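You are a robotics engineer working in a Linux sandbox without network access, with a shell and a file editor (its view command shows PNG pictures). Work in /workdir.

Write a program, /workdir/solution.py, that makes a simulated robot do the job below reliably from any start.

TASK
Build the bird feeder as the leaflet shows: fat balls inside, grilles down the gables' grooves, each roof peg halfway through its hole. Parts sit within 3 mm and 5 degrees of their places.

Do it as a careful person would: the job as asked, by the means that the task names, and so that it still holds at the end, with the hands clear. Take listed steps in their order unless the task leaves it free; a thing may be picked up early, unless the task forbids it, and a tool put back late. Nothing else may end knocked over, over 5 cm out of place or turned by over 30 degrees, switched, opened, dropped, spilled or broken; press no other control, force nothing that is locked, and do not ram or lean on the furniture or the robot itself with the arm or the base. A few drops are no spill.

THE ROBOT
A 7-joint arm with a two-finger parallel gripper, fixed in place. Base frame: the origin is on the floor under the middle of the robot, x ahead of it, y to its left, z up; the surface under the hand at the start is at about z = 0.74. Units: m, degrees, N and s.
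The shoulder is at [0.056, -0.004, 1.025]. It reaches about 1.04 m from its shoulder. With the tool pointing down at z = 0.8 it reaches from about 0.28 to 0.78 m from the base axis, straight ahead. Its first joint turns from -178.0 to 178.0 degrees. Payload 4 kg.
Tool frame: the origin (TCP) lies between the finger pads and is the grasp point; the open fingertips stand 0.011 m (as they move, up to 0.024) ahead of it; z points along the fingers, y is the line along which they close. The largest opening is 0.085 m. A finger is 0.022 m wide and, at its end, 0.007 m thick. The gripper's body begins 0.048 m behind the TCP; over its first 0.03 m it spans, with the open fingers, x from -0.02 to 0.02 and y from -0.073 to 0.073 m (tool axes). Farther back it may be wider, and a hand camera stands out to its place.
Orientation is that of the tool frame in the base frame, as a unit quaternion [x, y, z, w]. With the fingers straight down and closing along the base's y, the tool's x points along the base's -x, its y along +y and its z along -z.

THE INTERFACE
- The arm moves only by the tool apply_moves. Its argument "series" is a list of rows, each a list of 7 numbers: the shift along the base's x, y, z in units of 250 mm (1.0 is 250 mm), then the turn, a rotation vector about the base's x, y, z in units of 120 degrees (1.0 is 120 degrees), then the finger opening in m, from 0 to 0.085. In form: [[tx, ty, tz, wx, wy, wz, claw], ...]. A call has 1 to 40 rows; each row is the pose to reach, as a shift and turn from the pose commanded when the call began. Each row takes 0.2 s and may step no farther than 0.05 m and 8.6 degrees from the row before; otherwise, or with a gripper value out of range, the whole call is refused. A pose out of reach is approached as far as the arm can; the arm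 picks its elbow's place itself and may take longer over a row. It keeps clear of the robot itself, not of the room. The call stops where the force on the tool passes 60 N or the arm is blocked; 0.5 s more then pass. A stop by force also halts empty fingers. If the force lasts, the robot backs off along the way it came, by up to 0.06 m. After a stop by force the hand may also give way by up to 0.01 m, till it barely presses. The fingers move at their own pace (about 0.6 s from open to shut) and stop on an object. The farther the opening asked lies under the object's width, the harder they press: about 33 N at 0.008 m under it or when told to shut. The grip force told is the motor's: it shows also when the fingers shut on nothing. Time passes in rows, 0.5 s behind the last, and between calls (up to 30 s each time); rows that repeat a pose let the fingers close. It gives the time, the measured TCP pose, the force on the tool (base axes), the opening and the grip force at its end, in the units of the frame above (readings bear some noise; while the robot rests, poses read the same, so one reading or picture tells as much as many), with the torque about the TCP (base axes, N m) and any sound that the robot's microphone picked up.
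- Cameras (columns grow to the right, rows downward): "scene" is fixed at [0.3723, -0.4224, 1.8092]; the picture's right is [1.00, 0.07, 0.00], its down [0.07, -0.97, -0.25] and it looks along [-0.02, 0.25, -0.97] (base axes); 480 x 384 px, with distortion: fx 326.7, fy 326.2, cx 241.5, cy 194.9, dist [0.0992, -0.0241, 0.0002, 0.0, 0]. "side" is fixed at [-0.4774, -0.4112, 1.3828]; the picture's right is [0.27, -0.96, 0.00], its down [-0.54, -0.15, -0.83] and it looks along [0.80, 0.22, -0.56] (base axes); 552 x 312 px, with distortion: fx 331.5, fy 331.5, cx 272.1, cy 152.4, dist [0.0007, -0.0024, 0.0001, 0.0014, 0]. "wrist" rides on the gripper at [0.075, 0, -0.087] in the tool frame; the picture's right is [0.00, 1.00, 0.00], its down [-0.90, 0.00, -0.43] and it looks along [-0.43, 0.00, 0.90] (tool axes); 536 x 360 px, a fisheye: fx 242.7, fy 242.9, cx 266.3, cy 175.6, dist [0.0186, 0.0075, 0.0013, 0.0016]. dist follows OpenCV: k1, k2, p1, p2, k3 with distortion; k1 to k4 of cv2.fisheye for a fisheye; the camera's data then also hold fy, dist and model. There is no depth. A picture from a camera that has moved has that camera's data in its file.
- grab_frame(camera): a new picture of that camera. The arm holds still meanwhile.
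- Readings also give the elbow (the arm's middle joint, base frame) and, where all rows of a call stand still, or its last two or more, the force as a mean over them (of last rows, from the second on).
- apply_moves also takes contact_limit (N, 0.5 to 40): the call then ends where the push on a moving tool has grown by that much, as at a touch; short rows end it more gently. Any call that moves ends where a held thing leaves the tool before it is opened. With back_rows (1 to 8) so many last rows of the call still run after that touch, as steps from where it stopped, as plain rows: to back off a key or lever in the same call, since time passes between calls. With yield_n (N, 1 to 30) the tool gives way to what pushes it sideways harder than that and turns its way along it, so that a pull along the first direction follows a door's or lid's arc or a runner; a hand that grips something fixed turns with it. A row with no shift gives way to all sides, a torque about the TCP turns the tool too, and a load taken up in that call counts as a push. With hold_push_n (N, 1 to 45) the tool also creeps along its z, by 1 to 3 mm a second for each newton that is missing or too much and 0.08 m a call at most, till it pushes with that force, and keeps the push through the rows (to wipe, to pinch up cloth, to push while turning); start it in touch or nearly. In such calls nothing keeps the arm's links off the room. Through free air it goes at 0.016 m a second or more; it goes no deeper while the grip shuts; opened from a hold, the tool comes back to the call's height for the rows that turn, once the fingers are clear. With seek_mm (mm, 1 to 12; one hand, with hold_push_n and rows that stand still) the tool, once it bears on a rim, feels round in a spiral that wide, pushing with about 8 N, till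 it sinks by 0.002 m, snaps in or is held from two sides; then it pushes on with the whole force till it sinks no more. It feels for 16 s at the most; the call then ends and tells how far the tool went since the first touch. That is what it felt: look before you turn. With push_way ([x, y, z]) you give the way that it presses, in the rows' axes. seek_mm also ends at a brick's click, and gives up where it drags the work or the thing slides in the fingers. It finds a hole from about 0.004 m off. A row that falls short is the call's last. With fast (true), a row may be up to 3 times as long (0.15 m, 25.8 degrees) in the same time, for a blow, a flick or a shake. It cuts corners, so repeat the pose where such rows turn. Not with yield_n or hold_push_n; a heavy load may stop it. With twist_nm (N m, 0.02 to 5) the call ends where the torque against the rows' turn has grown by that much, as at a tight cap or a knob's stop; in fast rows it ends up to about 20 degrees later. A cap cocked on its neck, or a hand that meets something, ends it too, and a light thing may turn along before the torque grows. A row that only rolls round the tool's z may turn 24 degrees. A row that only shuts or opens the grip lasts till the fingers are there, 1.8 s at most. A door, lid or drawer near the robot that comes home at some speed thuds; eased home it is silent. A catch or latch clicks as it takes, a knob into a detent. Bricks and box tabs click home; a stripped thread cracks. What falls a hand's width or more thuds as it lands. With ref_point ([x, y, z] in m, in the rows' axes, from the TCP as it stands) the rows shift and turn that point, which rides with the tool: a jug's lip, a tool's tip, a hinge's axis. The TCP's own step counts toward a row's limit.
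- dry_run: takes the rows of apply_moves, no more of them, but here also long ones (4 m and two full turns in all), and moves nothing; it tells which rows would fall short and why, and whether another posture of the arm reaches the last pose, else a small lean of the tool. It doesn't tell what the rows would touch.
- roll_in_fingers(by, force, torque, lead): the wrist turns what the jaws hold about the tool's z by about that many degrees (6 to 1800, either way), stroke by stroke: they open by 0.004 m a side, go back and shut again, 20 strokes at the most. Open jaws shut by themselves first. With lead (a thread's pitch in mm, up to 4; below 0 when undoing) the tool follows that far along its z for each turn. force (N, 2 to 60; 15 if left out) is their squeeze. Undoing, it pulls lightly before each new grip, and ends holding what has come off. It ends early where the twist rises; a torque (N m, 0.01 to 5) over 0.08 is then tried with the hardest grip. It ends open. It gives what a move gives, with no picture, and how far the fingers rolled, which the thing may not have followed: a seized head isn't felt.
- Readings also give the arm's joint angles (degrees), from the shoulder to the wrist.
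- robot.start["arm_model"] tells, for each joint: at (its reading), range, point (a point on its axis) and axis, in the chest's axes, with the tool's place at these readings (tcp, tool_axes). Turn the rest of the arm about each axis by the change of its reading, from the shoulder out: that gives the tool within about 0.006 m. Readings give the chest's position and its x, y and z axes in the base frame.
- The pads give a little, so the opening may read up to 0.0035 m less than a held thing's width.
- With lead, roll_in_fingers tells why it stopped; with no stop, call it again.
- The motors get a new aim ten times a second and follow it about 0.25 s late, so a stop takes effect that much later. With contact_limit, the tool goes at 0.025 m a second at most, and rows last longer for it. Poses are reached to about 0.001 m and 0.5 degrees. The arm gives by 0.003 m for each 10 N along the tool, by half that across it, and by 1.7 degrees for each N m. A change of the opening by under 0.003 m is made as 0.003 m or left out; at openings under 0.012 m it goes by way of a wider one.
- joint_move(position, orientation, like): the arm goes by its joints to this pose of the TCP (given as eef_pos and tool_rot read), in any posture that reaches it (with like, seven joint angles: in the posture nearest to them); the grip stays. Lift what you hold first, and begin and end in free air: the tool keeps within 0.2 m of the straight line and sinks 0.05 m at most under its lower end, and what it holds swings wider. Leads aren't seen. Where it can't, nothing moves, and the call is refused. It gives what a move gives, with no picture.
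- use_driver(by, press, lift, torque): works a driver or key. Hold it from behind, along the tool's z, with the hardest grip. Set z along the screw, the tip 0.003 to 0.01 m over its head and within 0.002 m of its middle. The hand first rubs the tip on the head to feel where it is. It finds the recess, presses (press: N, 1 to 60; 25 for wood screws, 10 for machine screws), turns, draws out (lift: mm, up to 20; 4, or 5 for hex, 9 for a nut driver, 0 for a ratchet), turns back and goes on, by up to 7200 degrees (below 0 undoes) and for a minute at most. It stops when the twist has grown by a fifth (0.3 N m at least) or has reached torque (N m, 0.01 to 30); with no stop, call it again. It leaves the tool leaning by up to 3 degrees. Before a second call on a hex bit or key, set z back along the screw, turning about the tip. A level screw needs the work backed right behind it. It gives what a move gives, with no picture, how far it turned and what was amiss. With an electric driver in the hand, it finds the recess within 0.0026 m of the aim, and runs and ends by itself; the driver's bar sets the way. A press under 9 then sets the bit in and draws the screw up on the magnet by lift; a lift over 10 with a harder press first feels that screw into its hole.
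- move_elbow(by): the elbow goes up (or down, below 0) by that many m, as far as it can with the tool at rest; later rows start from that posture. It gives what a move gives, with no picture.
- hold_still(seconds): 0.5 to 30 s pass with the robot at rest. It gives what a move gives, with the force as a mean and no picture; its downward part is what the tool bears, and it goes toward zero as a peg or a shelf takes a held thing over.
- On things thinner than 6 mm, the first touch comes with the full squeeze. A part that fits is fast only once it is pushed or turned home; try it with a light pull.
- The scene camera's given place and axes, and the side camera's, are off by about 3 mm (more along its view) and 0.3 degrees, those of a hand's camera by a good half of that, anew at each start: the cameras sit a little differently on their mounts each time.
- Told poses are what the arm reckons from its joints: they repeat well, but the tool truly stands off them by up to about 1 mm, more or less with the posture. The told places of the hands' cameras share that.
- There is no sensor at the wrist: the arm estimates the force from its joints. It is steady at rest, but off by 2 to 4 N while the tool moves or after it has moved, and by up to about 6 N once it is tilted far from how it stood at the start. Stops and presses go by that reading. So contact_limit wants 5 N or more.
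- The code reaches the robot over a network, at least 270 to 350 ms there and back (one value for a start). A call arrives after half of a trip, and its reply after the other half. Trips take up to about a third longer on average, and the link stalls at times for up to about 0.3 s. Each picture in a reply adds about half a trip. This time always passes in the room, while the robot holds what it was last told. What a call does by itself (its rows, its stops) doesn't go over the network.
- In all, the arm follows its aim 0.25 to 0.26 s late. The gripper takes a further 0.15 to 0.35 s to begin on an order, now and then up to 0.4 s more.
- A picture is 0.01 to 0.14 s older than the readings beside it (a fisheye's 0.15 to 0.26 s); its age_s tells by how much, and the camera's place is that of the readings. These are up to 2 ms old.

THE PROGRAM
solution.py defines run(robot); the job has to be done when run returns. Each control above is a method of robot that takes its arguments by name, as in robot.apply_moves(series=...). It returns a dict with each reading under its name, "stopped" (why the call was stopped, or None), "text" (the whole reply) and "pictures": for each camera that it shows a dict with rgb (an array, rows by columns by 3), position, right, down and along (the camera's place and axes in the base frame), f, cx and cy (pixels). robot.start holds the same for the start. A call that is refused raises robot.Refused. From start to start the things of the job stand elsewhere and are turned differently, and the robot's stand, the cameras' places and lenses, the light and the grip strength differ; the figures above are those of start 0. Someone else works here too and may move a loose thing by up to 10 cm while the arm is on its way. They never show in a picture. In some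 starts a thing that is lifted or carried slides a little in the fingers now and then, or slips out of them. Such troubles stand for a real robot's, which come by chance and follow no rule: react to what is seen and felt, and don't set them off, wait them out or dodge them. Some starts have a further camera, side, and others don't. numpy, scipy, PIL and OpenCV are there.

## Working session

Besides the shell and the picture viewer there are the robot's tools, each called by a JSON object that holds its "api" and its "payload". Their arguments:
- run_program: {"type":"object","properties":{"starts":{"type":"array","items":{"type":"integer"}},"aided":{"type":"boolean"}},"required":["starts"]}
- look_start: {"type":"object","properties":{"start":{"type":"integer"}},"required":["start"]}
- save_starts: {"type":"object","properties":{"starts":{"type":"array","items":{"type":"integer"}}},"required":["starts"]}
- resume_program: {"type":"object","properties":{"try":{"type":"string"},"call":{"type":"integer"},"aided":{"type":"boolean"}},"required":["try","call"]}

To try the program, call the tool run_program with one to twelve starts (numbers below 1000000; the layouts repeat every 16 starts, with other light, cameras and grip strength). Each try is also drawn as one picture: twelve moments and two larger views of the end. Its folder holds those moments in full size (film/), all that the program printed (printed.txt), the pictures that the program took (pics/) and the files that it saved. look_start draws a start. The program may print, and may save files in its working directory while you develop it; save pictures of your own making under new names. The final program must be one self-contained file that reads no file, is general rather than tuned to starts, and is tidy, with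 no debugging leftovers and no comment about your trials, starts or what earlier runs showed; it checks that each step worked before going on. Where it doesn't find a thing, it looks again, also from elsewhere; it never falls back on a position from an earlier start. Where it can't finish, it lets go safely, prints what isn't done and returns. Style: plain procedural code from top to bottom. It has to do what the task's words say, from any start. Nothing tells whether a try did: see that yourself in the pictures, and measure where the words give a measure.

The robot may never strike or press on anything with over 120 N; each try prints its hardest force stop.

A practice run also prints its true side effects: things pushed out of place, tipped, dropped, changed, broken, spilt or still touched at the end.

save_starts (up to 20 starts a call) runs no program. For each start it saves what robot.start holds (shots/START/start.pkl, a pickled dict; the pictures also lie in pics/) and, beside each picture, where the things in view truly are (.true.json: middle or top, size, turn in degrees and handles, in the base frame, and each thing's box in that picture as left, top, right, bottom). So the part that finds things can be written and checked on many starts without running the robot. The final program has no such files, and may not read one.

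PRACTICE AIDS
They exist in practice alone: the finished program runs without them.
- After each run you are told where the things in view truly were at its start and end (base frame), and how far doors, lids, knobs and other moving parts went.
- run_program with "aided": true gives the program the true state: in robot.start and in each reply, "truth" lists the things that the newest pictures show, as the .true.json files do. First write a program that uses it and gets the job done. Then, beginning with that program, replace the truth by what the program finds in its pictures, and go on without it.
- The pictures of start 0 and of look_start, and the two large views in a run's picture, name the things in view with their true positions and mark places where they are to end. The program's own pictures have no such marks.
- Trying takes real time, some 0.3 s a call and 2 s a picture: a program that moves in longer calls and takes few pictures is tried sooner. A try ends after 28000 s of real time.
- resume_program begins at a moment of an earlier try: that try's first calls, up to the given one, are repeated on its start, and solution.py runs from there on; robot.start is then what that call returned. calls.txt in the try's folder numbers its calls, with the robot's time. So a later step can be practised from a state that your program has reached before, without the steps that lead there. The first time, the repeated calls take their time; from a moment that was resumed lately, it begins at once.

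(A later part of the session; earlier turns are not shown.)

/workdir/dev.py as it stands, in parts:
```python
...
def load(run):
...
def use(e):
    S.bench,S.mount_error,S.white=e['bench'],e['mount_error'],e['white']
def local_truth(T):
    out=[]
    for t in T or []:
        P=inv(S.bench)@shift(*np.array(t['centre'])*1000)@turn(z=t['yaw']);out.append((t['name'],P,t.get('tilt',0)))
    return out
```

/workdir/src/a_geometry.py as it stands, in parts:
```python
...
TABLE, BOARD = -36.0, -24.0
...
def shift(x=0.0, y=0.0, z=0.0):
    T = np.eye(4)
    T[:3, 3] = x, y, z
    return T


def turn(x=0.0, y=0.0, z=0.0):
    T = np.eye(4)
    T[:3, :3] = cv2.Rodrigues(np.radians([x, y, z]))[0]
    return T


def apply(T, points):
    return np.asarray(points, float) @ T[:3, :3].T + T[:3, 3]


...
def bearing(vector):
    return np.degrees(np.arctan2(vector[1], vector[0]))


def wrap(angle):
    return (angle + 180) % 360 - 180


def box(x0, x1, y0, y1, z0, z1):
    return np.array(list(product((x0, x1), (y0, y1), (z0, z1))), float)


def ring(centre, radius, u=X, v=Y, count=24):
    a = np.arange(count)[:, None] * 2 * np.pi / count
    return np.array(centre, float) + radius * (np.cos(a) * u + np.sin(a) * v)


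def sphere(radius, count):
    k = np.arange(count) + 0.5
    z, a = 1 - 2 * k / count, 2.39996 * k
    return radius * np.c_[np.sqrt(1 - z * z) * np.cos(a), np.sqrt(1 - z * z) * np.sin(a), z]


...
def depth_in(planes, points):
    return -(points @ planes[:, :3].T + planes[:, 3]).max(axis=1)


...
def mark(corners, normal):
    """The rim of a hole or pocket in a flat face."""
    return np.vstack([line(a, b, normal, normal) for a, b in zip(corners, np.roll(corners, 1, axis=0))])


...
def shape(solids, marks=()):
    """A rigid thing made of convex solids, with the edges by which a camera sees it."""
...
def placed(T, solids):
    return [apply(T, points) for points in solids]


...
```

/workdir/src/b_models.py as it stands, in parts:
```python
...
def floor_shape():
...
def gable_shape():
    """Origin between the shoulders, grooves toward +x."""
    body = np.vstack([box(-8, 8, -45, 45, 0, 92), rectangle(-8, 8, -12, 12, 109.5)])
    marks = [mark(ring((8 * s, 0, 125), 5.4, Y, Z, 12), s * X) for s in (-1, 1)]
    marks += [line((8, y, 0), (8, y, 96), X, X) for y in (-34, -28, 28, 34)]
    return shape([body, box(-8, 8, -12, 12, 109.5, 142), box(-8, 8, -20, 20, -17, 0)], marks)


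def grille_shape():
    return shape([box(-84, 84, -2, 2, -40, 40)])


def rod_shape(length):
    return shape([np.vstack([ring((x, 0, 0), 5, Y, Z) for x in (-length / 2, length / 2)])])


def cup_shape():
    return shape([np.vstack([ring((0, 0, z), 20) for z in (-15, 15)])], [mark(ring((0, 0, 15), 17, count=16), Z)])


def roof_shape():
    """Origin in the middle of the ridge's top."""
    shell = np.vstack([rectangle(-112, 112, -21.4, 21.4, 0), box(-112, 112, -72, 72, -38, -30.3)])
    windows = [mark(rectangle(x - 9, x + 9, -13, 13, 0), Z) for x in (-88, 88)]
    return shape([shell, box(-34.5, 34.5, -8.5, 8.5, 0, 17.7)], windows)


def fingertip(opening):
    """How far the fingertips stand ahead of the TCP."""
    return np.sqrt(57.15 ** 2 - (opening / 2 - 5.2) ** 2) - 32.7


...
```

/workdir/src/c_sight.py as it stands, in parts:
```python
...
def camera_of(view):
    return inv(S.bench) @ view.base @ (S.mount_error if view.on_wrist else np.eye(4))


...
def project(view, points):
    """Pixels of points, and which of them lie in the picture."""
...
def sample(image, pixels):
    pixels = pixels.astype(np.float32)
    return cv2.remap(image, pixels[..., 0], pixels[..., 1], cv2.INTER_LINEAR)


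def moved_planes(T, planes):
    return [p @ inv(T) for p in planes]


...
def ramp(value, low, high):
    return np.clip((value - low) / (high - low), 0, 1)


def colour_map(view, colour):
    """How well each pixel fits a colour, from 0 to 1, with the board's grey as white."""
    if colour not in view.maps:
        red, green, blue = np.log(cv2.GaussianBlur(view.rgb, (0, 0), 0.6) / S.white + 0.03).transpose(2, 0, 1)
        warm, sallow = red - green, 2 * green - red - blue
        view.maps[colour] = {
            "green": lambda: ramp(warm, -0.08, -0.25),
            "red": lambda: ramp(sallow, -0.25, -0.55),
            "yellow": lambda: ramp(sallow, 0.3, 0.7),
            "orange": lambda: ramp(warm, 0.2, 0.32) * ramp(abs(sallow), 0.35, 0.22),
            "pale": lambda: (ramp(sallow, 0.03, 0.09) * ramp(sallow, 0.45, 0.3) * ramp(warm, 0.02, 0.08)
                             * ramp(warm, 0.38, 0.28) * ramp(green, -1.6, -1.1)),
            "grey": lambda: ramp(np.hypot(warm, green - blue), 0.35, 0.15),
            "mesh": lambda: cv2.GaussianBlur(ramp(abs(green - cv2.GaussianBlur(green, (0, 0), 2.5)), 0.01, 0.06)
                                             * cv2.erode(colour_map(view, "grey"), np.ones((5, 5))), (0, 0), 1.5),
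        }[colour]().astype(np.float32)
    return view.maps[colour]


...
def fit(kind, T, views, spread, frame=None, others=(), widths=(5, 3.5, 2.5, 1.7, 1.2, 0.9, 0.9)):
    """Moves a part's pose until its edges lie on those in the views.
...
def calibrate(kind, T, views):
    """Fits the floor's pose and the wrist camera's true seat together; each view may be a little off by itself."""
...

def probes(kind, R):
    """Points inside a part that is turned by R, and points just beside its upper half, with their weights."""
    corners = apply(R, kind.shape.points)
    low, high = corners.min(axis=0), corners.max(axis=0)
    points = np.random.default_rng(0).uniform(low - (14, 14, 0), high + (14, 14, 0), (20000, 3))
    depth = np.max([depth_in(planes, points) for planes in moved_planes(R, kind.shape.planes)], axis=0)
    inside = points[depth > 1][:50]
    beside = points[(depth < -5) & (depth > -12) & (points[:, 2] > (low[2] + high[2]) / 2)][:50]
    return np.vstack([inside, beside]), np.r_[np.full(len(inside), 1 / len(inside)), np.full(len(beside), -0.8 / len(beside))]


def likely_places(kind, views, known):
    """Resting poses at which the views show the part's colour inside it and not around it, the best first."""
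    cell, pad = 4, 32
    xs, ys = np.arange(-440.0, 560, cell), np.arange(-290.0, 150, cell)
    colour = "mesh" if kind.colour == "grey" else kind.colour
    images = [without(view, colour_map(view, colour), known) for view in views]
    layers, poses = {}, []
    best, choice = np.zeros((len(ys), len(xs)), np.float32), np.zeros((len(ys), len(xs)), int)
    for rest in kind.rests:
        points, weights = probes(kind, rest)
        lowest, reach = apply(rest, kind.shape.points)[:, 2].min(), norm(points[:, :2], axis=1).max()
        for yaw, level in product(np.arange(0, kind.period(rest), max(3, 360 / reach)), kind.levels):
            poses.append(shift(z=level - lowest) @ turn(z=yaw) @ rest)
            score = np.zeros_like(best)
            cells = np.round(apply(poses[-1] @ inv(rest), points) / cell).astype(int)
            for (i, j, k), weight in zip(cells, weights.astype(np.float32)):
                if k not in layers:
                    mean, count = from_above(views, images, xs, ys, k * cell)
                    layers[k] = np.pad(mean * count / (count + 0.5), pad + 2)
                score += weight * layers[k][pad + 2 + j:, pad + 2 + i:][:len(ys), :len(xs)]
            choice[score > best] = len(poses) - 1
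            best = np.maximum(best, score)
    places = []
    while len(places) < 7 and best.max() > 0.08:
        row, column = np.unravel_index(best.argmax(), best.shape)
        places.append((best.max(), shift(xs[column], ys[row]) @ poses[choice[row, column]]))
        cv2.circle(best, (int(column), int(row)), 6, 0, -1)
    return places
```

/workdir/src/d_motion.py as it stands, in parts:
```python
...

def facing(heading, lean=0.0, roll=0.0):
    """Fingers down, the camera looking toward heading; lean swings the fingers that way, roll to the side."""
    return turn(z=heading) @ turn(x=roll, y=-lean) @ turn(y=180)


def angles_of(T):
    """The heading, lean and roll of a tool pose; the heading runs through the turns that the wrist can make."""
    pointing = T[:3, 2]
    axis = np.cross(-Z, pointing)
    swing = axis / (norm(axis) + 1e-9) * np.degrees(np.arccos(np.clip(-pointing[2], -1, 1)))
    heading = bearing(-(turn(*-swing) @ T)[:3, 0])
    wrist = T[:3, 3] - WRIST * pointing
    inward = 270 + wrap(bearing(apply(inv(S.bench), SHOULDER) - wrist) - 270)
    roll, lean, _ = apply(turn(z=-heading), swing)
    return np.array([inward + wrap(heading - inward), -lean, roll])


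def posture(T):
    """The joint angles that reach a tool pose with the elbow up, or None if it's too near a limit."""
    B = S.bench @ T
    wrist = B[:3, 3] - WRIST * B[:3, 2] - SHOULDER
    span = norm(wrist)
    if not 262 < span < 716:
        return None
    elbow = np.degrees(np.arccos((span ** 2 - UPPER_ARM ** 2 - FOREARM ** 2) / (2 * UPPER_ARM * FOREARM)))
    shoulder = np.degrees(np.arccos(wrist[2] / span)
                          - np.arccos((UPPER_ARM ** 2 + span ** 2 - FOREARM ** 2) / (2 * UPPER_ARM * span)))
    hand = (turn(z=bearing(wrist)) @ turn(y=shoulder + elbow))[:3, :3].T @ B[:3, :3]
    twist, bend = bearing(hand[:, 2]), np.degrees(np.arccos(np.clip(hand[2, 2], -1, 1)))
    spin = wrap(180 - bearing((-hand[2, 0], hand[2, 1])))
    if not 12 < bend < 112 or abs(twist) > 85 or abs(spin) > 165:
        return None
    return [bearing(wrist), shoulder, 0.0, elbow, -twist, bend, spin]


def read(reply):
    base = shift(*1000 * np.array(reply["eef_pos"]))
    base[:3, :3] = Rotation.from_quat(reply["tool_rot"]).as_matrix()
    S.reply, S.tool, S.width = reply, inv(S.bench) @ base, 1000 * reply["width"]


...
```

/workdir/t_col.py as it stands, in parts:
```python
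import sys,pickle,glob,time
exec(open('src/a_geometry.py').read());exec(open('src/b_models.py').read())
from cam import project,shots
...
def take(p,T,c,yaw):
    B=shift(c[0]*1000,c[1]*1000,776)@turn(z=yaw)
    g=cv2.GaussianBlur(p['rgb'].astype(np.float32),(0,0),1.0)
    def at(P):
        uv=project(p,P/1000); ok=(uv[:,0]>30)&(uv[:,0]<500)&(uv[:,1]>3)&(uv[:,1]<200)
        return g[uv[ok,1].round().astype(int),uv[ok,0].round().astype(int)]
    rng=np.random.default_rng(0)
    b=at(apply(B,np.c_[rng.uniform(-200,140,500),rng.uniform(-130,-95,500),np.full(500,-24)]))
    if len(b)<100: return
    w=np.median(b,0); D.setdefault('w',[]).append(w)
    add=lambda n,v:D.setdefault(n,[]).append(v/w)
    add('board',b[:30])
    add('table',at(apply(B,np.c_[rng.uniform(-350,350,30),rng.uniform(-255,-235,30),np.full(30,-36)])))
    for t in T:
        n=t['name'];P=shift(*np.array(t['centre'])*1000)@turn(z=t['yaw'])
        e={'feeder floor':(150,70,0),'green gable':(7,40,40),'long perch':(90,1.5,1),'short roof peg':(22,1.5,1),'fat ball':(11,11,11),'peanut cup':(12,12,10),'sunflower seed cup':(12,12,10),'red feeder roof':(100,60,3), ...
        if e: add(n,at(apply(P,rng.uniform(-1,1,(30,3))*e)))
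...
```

View /workdir/v/o.png

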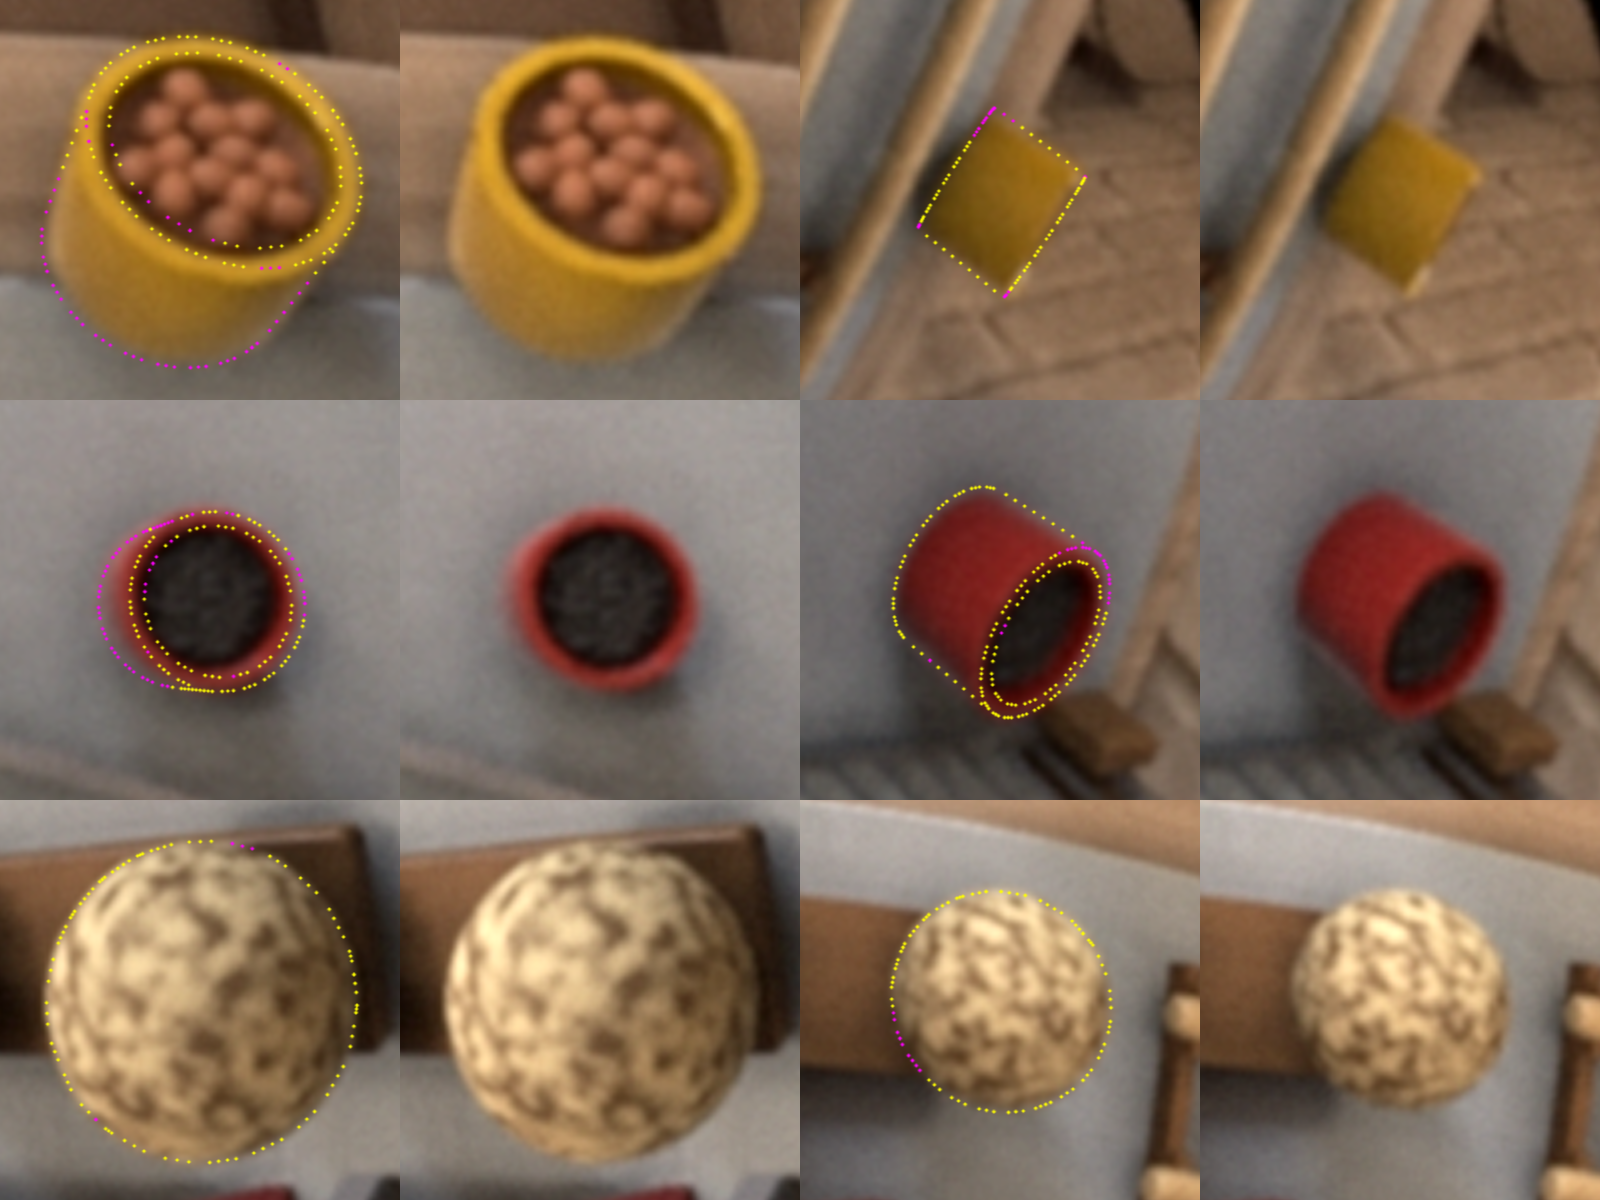

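```bash
cd /workdir && python - <<'E'
s=open('src/c_sight.py').read()
s=s.replace('"yellow": lambda: ramp(sallow, 0.3, 0.7),','"yellow": lambda: ramp(sallow, 0.22, 0.55),\n            "nutty": lambda: ramp(warm, 0.25, 0.38) * ramp(abs(sallow), 0.4, 0.22),\n            "dark": lambda: ramp(green, -0.5, -0.9) * ramp(abs(sallow), 0.6, 0.35),')
a=s.index('def probes');b=s.index('def likely_places')
s=s[:a]+'''def probes(kind, R):
    """Points just inside and just beside the outline that a part turned by R shows from above, with their weights."""
    corners = apply(R, kind.shape.points)
    low, high = corners.min(axis=0), corners.max(axis=0)
    points = np.random.default_rng(0).uniform(low - (12, 12, 0), high + (12, 12, 0), (30000, 3))
    depth = np.max([depth_in(planes, points) for planes in moved_planes(R, kind.shape.planes)], axis=0)
    outline = ConvexHull(corners[:, :2]).equations
    beyond = (points[:, :2] @ outline[:, :2].T + outline[:, 2]).max(axis=1)
    inside = points[(depth > 1) & (beyond > -12)][:60]
    beside = points[(beyond > 4) & (depth > -12) & (points[:, 2] > low[2] + min(0.5 * (high[2] - low[2]), 70) - 20)][:60]
    weights = np.r_[np.full(len(inside), 1 / len(inside)), np.full(len(beside), -0.8 / len(beside))]
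    return np.vstack([inside, beside]), weights


'''+s[b:]
s=s.replace("np.arange(0, kind.period(rest), max(3, 360 / reach))","np.arange(0, kind.period if rest[2, 2] > 0.9 else 360, max(3, 360 / reach))")
s=s.replace('''    return places

''','''    return places


def filling_share(kind, T, views):
    """How well the colour in a cup's mouth fits its seeds."""
    points, shares = apply(T, np.vstack([ring((0, 0, 12), r, count=8) for r in (4, 9)])), []
    for view in views:
        pixels, inside = project(view, points)
        sight = camera_of(view)[:3, 3] - points[0]
        if inside.all() and sight @ T[:3, 2] > 0.45 * norm(sight):
            shares.append(sample(colour_map(view, kind.filling), pixels[None]).mean())
    return max(shares, default=0.6)


def best_fit(kind, T, views, others, slack, frame=None, tries=8):
    """The best of many fits begun around T. slack is how far it may be off, in the axes of frame or its own."""
    random, best = np.random.default_rng(1), (T, -1.0)
    for round_ in range(2):
        centre = best[0]
        own = centre if frame is None else frame
        steps = [np.zeros(6)] + list(random.normal(size=(tries - 1, 6)) * slack / (1 + round_))
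        starts = [own @ shift(*step[:3]) @ turn(*step[3:]) @ inv(own) @ centre for step in steps]
        for start in starts + [centre @ twin for twin in kind.twins]:
            pose, support = fit(kind, start, views, np.add(slack, 0.02), start if frame is None else frame, others)
            support *= 0.3 + 0.7 * min(1, 1.5 * filling_share(kind, pose, views)) if kind.filling else 1
            if support > best[1]:
                best = pose, support
    return best

''')
open('src/c_sight.py','w').write(s)

s=open('src/b_models.py').read()
s=s.replace('''    return shape([box(-84, 84, -2, 2, -40, 40)])''','''    frame = np.array([(-76, 2, -32), (76, 2, -32), (76, 2, 32), (-76, 2, 32)], float)
    return shape([box(-84, 84, -2, 2, -40, 40)], [mark(frame, Y), mark(frame * (1, -1, 1), -Y)])''')
s+='''
def facing(heading, lean=0.0, roll=0.0):
    """Fingers down, the camera looking toward heading; lean swings the fingers that way, roll to the side."""
    return turn(z=heading) @ turn(x=roll, y=-lean) @ turn(y=180)


def grasp(point, width, depth, lean, cost=0.0, heading=180):
    """A tool pose in a part's frame, with the fingertips so deep beyond a point."""
    tool = shift(*point) @ facing(heading, lean) @ shift(z=depth - fingertip(width))
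    return Record(tool=tool, cost=cost + 0.3 * abs(lean))


def kind_of(name, form, colour, width, **more):
    """What is known of a kind of part.

    Finding: rests, period and levels are how it may lie; slack is how far a first guess may be off; twins are poses
    that look nearly the same. Handling: spins are turns that leave it the same, with their cost; entry is how high
    above its seat it first meets its neighbours; rack is what holds it on the board."""
    plain = dict(hulls=form.solids, rests=[np.eye(4)], period=180, levels=(TABLE, BOARD, 0), twins=[], filling=None,
                 round_about=None, spins=[(0, np.eye(4)), (0, turn(z=180))], rack=[], squeeze=9, lead_in=None)
    return Record(name=name, shape=form, colour=colour, width=width, **{**plain, **more})


def rod_kind(name, length, rail, depths, **more):
    hull = np.vstack([ring((x, 0, 0), 5.2, Y, Z, 8) for x in (-length / 2, length / 2)])
    rolls = product((0, 180), (0, -8, 8, -16, 16, -24, 24, -34, 34))
    return kind_of(name, rod_shape(length), "pale", 10, hulls=[hull], round_about="x", levels=(TABLE, BOARD, -14, 0),
                   slack=(4, 2, 2, 0, 1, 3), spins=[(abs(x), turn(x=x) @ turn(z=z)) for z, x in rolls],
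                   rack=[box(x - 3, x + 3, -15, 15, -15, -2) for x in (-rail, rail)],
                   grasps=[grasp((0, 0, 0), 10, depth, lean, 8 * k) for k, depth in enumerate(depths)
                           for lean in (0, -12, 12)], **more)


def cup_kind(name, colour, filling):
    hull = np.vstack([ring((0, 0, z), 20.4, count=12) for z in (-15, 15)])
    return kind_of(name, cup_shape(), colour, 40, hulls=[hull], filling=filling, round_about="z", period=1,
                   rests=[np.eye(4), turn(y=35), turn(y=90)], slack=(4, 4, 3, 15, 15, 0), twins=[turn(x=180)],
                   spins=[(0, turn(z=z)) for z in range(0, 360, 12)], entry=5,
                   grasps=[grasp((0, 0, z), 40, 10, lean, z) for z in (5, 9) for lean in (-15, -25, -38, -52, 25, 40)])


FLOOR = kind_of("floor", floor_shape(), "orange", 0, slack=(6, 6, 1, 0.1, 0.1, 2))
GABLE = kind_of("gable", gable_shape(), "green", 24, period=360, levels=(BOARD,), slack=(6, 8, 2, 1, 1, 6),
                twins=[turn(z=180)], spins=[(0, np.eye(4))], rack=[box(-30, 30, -36, 36, -18, 0)], entry=17,
                grasps=[grasp((0, 0, 128), 24, 13, lean, 0, heading) for heading in (0, 180)
                        for lean in (0, -15, 15, 24, 32, 40)])
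BALL = kind_of("fat ball", shape([sphere(24.7, 150)]), "pale", 49, hulls=[sphere(25.6, 40)], round_about="xyz",
               period=1, levels=(TABLE, BOARD, -19, 0), slack=(3, 3, 3, 0, 0, 0), squeeze=5, entry=38,
               spins=[(0.4 * np.hypot(x, y), turn(z=z) @ turn(x=x, y=y))
                      for z, x, y in product(range(0, 360, 15), (0, -12, 12, -24, 24), (0, -12, 12, -24, 24, -36, 36))],
               grasps=[grasp((0, 0, 0), 49, 10, 0)])
PERCH = rod_kind("perch", 200, 70, (7, 3.5), entry=12, lead_in=(100, 2.0, 0.9))
PEG = rod_kind("roof peg", 56, 18, (4.5, 3.2), entry=0)
SEED_CUP = cup_kind("sunflower seed cup", "red", "dark")
NUT_CUP = cup_kind("peanut cup", "yellow", "nutty")
GRILLE = kind_of("grille", grille_shape(), "grey", 4, levels=(BOARD,), slack=(14, 4, 1, 1, 1, 2), entry=101,
                 rack=[box(x - 13, x + 13, -12, 12, -40, -14) for x in (-78, 78)], lead_in=(84, 2.0, 1.5),
                 grasps=[grasp((22, 0, 36), 4, 14, lean) for lean in (0, 10)])
ROOF = kind_of("roof", roof_shape(), "red", 17, levels=(BOARD,), slack=(8, 8, 2, 2, 2, 5), entry=33,
               grasps=[grasp((0, 0, 9), 17, 7 - abs(lean) / 5, lean) for lean in (0, -12, 12)])

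'''
open('src/b_models.py','w').write(s)
s=open('src/d_motion.py').read()
a=s.index('def facing');b=s.index('def angles_of')
s=s[:a]+s[b:]
open('src/d_motion.py','w').write(s)
E
cat > t_search.py <<'E'
exec(open('dev.py').read())
I=np.eye(4)
names={'red feeder roof':ROOF,'green gable':GABLE,'fat ball':BALL,'long perch':PERCH,'short roof peg':PEG,'wire grille':GRILLE,'sunflower seed cup':SEED_CUP,'peanut cup':NUT_CUP}
OFF={'red feeder roof':10,'green gable':-62.5}
for run in sys.argv[2:]:
    L=load('008_start'+run)[:13];use(L[-1]);V=[e['view'] for e in L];F=calibrate(FLOOR,I,V)
    TT={}
    for e in L:
        for n,P,t in local_truth(e['truth']): TT[(n,*P[:3,3].round())]=(n,P@shift(z=OFF.get(n,0)),t)
    print('==',run)
    known=[]
    for nm,k in names.items():
        tr=[(P,t) for n,P,t in TT.values() if n==nm]
        if sys.argv[1]=='all' or any(x in nm for x in sys.argv[1].split(',')):
          t=time.time();pl=likely_places(k,V[:8],[h for c,h in known if c==k.colour]);o=[]
          for sc,P in pl[:len(tr)+2]:
            W=sorted([v for v in V[:8] if project(v,P[None,:3,3])[1][0]],key=lambda v:norm(camera_of(v)[:3,3]-P[:3,3]))[:4]
            Q,s=best_fit(k,P,W,[],k.slack,tries=6)
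            d,tl=min(tr,key=lambda T:norm(T[0][:2,3]-Q[:2,3])) if tr else (I,0)
            ang=f"t{np.degrees(np.arccos(Q[2,2])):.0f}/{tl:.0f}" if k.filling else f"y{wrap(bearing(Q[:3,0])-bearing(d[:3,0])):.0f}" if k is not BALL else ''
            o.append(f"{sc:.2f}/{s:.2f} "+(f"*{(Q-d)[:3,3].round(1)}{ang}" if norm((Q-d)[:2,3])<20 else str(Q[:2,3].astype(int))))
          print(k.name[-6:].ljust(6),f'{time.time()-t:.0f}s',' | '.join(o).replace('  ',' ').replace('  ',' ').replace('[ ','['))
        for P,_ in tr: known+=[(k.colour,h) for h in placed(P,k.hulls)]
E
(python t_search.py roof,gable,grille,cup 0 101 > /tmp/a.txt &  python t_search.py roof,gable,grille,cup 118 104 > /tmp/b.txt; wait); cat /tmp/a.txt /tmp/b.txt | cut -c1-200
```

```text
== 0
== 118Traceback (most recent call last):
  File "/workdir/t_search.py", line 15, in <module>
    t=time.time();pl=likely_places(k,V[:8],[h for c,h in known if c==k.colour]);o=[]
                     ~~~~~~~~~~~~~^^^^^^^^^^^^^^^^^^^^^^^^^^^^^^^^^^^^^^^^^^^^^
  File "/workdir/src/c_sight.py", line 275, in likely_places
    score += weight * layers[k][pad + 2 + j:, pad + 2 + i:][:len(ys), :len(xs)]
ValueError: operands could not be broadcast together with shapes (110,250) (110,249) (110,250) 
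Traceback (most recent call last):
  File "/workdir/t_search.py", line 15, in <module>
    t=time.time();pl=likely_places(k,V[:8],[h for c,h in known if c==k.colour]);o=[]
                     ~~~~~~~~~~~~~^^^^^^^^^^^^^^^^^^^^^^^^^^^^^^^^^^^^^^^^^^^^^
  File "/workdir/src/c_sight.py", line 275, in likely_places
    score += weight * layers[k][pad + 2 + j:, pad + 2 + i:][:len(ys), :len(xs)]
ValueError: operands could not be broadcast together with shapes (110,250) (110,249) (110,250) 
```

```bash
cd /workdir; ls; wc -l src/*.py; cat src/a_geometry.py src/b_models.py
```

```text
build.py
cam.py
dev.py
fitdev.py
m1.py
m2.py
m3.py
m4.py
m5.py
pics
runs
shots
solution.py
src
start0
t_bench.py
t_col.py
t_fit.py
t_fit2.py
t_search.py
t_zoom.py
tail_data.py
tail_log.py
tr.py
v
vs.py
x1.py
x2.py
x3.py
x4.py
xlib.py
  144 src/a_geometry.py
  128 src/b_models.py
  311 src/c_sight.py
  139 src/d_motion.py
  722 total
"""Builds the bird feeder in the leaflet's order, guided by the wrist camera.

Lengths are in mm, angles in degrees, poses are 4 x 4 matrices. Work is done in the bench frame:
its origin is the middle of the feeder floor's top, x runs along the floor and y toward the leaflet.
"""
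from itertools import product
from types import SimpleNamespace as Record

import cv2
import numpy as np
from numpy.linalg import inv, norm
from scipy.spatial import ConvexHull
from scipy.spatial.transform import Rotation

X, Y, Z = np.eye(3)
TABLE, BOARD = -36.0, -24.0
S = Record()


# ---------------------------------------------------------------- poses and solids

def shift(x=0.0, y=0.0, z=0.0):
    T = np.eye(4)
    T[:3, 3] = x, y, z
    return T


def turn(x=0.0, y=0.0, z=0.0):
    T = np.eye(4)
    T[:3, :3] = cv2.Rodrigues(np.radians([x, y, z]))[0]
    return T


def apply(T, points):
    return np.asarray(points, float) @ T[:3, :3].T + T[:3, 3]


def turn_between(A, B):
    return Rotation.from_matrix(B[:3, :3] @ A[:3, :3].T).as_rotvec(degrees=True)


def nudge(T, step):
    """T shifted by step[:3] and turned about its own origin by the rotation vector step[3:]."""
    moved = turn(*step[3:]) @ T
    moved[:3, 3] = T[:3, 3] + step[:3]
    return moved


def difference(A, B):
    return np.r_[B[:3, 3] - A[:3, 3], turn_between(A, B)]


def bearing(vector):
    return np.degrees(np.arctan2(vector[1], vector[0]))


def wrap(angle):
    return (angle + 180) % 360 - 180


def box(x0, x1, y0, y1, z0, z1):
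    return np.array(list(product((x0, x1), (y0, y1), (z0, z1))), float)


def ring(centre, radius, u=X, v=Y, count=24):
    a = np.arange(count)[:, None] * 2 * np.pi / count
    return np.array(centre, float) + radius * (np.cos(a) * u + np.sin(a) * v)


def sphere(radius, count):
    k = np.arange(count) + 0.5
    z, a = 1 - 2 * k / count, 2.39996 * k
    return radius * np.c_[np.sqrt(1 - z * z) * np.cos(a), np.sqrt(1 - z * z) * np.sin(a), z]


def planes_of(points):
    return np.unique(ConvexHull(points).equations.round(5), axis=0)


def depth_in(planes, points):
    return -(points @ planes[:, :3].T + planes[:, 3]).max(axis=1)


def line(a, b, side, other):
    """Samples along an edge: place, direction and the normals of the two faces that meet there."""
    a, b = np.array(a, float), np.array(b, float)
    length = norm(b - a)
    count = int(max(1, round(0.8 * length ** 0.7)))
    share = (np.arange(count)[:, None] + 1) / (count + 1)
    return np.c_[a + share * (b - a), np.tile(np.r_[(b - a) / length, side, other], (count, 1))]


def mark(corners, normal):
    """The rim of a hole or pocket in a flat face."""
    return np.vstack([line(a, b, normal, normal) for a, b in zip(corners, np.roll(corners, 1, axis=0))])


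def rectangle(x0, x1, y0, y1, z):
    return np.array([(x0, y0, z), (x1, y0, z), (x1, y1, z), (x0, y1, z)], float)


def shape(solids, marks=()):
    """A rigid thing made of convex solids, with the edges by which a camera sees it."""
    planes = [planes_of(points) for points in solids]
    edges = list(marks)
    for k, points in enumerate(solids):
        hull = ConvexHull(points)
        normals = hull.equations[:, :3]
        for face, corner in product(range(len(normals)), range(3)):
            other = hull.neighbors[face, corner]
            if other > face and normals[face] @ normals[other] < 0.9999:
                samples = line(*points[np.delete(hull.simplices[face], corner)], normals[face], normals[other])
                for inside in planes[:k] + planes[k + 1:]:
                    samples = samples[depth_in(inside, samples[:, :3]) < -0.2]
                edges.append(samples)
    points = np.vstack(solids)
    return Record(solids=solids, planes=planes, edges=np.vstack(edges), points=points)


def placed(T, solids):
    return [apply(T, points) for points in solids]


DIRECTIONS = np.vstack([sphere(1, 120), np.eye(3), -np.eye(3)])


def obstacle_set(solids):
    ways = np.vstack([DIRECTIONS] + [planes_of(points)[:, :3] for points in solids if len(points) < 20])
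    ways = -np.unique(ways.round(3), axis=0)
    points, starts = np.vstack(solids), np.cumsum([0] + [len(points) for points in solids[:-1]])
    return Record(points=points, starts=starts, ways=ways, near=np.minimum.reduceat(points @ ways.T, starts))


def clearance(T, solids, obstacles):
    """A lower bound of the distance between solids carried at T and a set of obstacles."""
    points, starts = apply(T, np.vstack(solids)), np.cumsum([0] + [len(points) for points in solids[:-1]])
    axes = T[:3, :3].T
    own = np.vstack([axes, np.cross(axes[:, None], np.eye(3)).reshape(9, 3)])
    own = own[norm(own, axis=1) > 0.05]
    own = np.vstack([own, -own]) / np.tile(norm(own, axis=1), 2)[:, None]
    near = np.hstack([obstacles.near, np.minimum.reduceat(obstacles.points @ own.T, obstacles.starts)])
    far = np.maximum.reduceat(points @ np.vstack([obstacles.ways, own]).T, starts)
    return (near[:, None] - far).max(axis=2).min()


# ---------------------------------------------------------------- the kit and the gripper

def floor_shape():
    solids, marks = [box(-160, 160, -80, 80, -24, 0)], []
    for sx, sy in product((-1, 1), (-1, 1)):
        solids.append(box(86 * sx, 106.6 * sx, 55 * sy, 77 * sy, 0, 24))
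    for x in (-88, 88):
        marks.append(mark(rectangle(x - 8.5, x + 8.5, -20.5, 20.5, 0), Z))
    for x, radius in ((-132, 21), (-52, 13), (0, 13), (52, 13), (132, 21)):
        marks.append(mark(ring((x, 0, 0), radius, count=16), Z))
    return shape(solids, marks)


def gable_shape():
    """Origin between the shoulders, grooves toward +x."""
    body = np.vstack([box(-8, 8, -45, 45, 0, 92), rectangle(-8, 8, -12, 12, 109.5)])
    marks = [mark(ring((8 * s, 0, 125), 5.4, Y, Z, 12), s * X) for s in (-1, 1)]
    marks += [line((8, y, 0), (8, y, 96), X, X) for y in (-34, -28, 28, 34)]
    return shape([body, box(-8, 8, -12, 12, 109.5, 142), box(-8, 8, -20, 20, -17, 0)], marks)


def grille_shape():
    frame = np.array([(-76, 2, -32), (76, 2, -32), (76, 2, 32), (-76, 2, 32)], float)
    return shape([box(-84, 84, -2, 2, -40, 40)], [mark(frame, Y), mark(frame * (1, -1, 1), -Y)])


def rod_shape(length):
    return shape([np.vstack([ring((x, 0, 0), 5, Y, Z) for x in (-length / 2, length / 2)])])


def cup_shape():
    return shape([np.vstack([ring((0, 0, z), 20) for z in (-15, 15)])], [mark(ring((0, 0, 15), 17, count=16), Z)])


def roof_shape():
    """Origin in the middle of the ridge's top."""
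    shell = np.vstack([rectangle(-112, 112, -21.4, 21.4, 0), box(-112, 112, -72, 72, -38, -30.3)])
    windows = [mark(rectangle(x - 9, x + 9, -13, 13, 0), Z) for x in (-88, 88)]
    return shape([shell, box(-34.5, 34.5, -8.5, 8.5, 0, 17.7)], windows)


def fingertip(opening):
    """How far the fingertips stand ahead of the TCP."""
    return np.sqrt(57.15 ** 2 - (opening / 2 - 5.2) ** 2) - 32.7


def finger_solids(opening):
    half, tip = opening / 2, fingertip(opening)
    knuckle = 63 + 10 * opening / 85
    links = np.vstack([box(-18, 18, half + 3, half + 20, tip - 50, tip - 40),
                       box(-18, 18, 22, knuckle, -97, -55 + opening / 4)])
    finger = [box(-11, 11, half, half + 7, tip - 38, tip), box(-11, 11, half, half + 13.5, tip - 45, tip - 7), links]
    return finger + [points * (1, -1, 1) for points in finger]


PALM = [box(-19, 19, -42, 42, -107, -50), box(-52, -30, -17, 17, -126, -87),
        np.vstack([ring((0, 0, z), 39, count=12) for z in (-107, -240)]),
        np.vstack([ring((0, 0, z), 50, count=12) for z in (-240, -360)])]
CAMERA = [np.array([(x, y, z) for x, z in ((77, -115), (99, -105), (88, -82), (64, -93)) for y in (-14, 14)], float),
          np.array([(x, y, z) for x, z in ((30, -115), (30, -131), (77, -115), (70, -100)) for y in (-14, 14)], float),
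          box(35, 80, -46, 46, -174, -144)]


def hand_solids(opening):
    return finger_solids(opening) + PALM + CAMERA


def facing(heading, lean=0.0, roll=0.0):
    """Fingers down, the camera looking toward heading; lean swings the fingers that way, roll to the side."""
    return turn(z=heading) @ turn(x=roll, y=-lean) @ turn(y=180)


def grasp(point, width, depth, lean, cost=0.0, heading=180):
    """A tool pose in a part's frame, with the fingertips so deep beyond a point."""
    tool = shift(*point) @ facing(heading, lean) @ shift(z=depth - fingertip(width))
    return Record(tool=tool, cost=cost + 0.3 * abs(lean))


def kind_of(name, form, colour, width, **more):
    """What is known of a kind of part.

    Finding: rests, period and levels are how it may lie; slack is how far a first guess may be off; twins are poses
    that look nearly the same. Handling: spins are turns that leave it the same, with their cost; entry is how high
    above its seat it first meets its neighbours; rack is what holds it on the board."""
    plain = dict(hulls=form.solids, rests=[np.eye(4)], period=180, levels=(TABLE, BOARD, 0), twins=[], filling=None,
                 round_about=None, spins=[(0, np.eye(4)), (0, turn(z=180))], rack=[], squeeze=9, lead_in=None)
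    return Record(name=name, shape=form, colour=colour, width=width, **{**plain, **more})


def rod_kind(name, length, rail, depths, **more):
    hull = np.vstack([ring((x, 0, 0), 5.2, Y, Z, 8) for x in (-length / 2, length / 2)])
    rolls = product((0, 180), (0, -8, 8, -16, 16, -24, 24, -34, 34))
    return kind_of(name, rod_shape(length), "pale", 10, hulls=[hull], round_about="x", levels=(TABLE, BOARD, -14, 0),
                   slack=(4, 2, 2, 0, 1, 3), spins=[(abs(x), turn(x=x) @ turn(z=z)) for z, x in rolls],
                   rack=[box(x - 3, x + 3, -15, 15, -15, -2) for x in (-rail, rail)],
                   grasps=[grasp((0, 0, 0), 10, depth, lean, 8 * k) for k, depth in enumerate(depths)
                           for lean in (0, -12, 12)], **more)


def cup_kind(name, colour, filling):
    hull = np.vstack([ring((0, 0, z), 20.4, count=12) for z in (-15, 15)])
    return kind_of(name, cup_shape(), colour, 40, hulls=[hull], filling=filling, round_about="z", period=1,
                   rests=[np.eye(4), turn(y=35), turn(y=90)], slack=(4, 4, 3, 15, 15, 0), twins=[turn(x=180)],
                   spins=[(0, turn(z=z)) for z in range(0, 360, 12)], entry=5,
                   grasps=[grasp((0, 0, z), 40, 10, lean, z) for z in (5, 9) for lean in (-15, -25, -38, -52, 25, 40)])


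FLOOR = kind_of("floor", floor_shape(), "orange", 0, slack=(6, 6, 1, 0.1, 0.1, 2))
GABLE = kind_of("gable", gable_shape(), "green", 24, period=360, levels=(BOARD,), slack=(6, 8, 2, 1, 1, 6),
                twins=[turn(z=180)], spins=[(0, np.eye(4))], rack=[box(-30, 30, -36, 36, -18, 0)], entry=17,
                grasps=[grasp((0, 0, 128), 24, 13, lean, 0, heading) for heading in (0, 180)
                        for lean in (0, -15, 15, 24, 32, 40)])
BALL = kind_of("fat ball", shape([sphere(24.7, 150)]), "pale", 49, hulls=[sphere(25.6, 40)], round_about="xyz",
               period=1, levels=(TABLE, BOARD, -19, 0), slack=(3, 3, 3, 0, 0, 0), squeeze=5, entry=38,
               spins=[(0.4 * np.hypot(x, y), turn(z=z) @ turn(x=x, y=y))
                      for z, x, y in product(range(0, 360, 15), (0, -12, 12, -24, 24), (0, -12, 12, -24, 24, -36, 36))],
               grasps=[grasp((0, 0, 0), 49, 10, 0)])
PERCH = rod_kind("perch", 200, 70, (7, 3.5), entry=12, lead_in=(100, 2.0, 0.9))
PEG = rod_kind("roof peg", 56, 18, (4.5, 3.2), entry=0)
SEED_CUP = cup_kind("sunflower seed cup", "red", "dark")
NUT_CUP = cup_kind("peanut cup", "yellow", "nutty")
GRILLE = kind_of("grille", grille_shape(), "grey", 4, levels=(BOARD,), slack=(14, 4, 1, 1, 1, 2), entry=101,
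                 rack=[box(x - 13, x + 13, -12, 12, -40, -14) for x in (-78, 78)], lead_in=(84, 2.0, 1.5),
                 grasps=[grasp((22, 0, 36), 4, 14, lean) for lean in (0, 10)])
ROOF = kind_of("roof", roof_shape(), "red", 17, levels=(BOARD,), slack=(8, 8, 2, 2, 2, 5), entry=33,
               grasps=[grasp((0, 0, 9), 17, 7 - abs(lean) / 5, lean) for lean in (0, -12, 12)])
```

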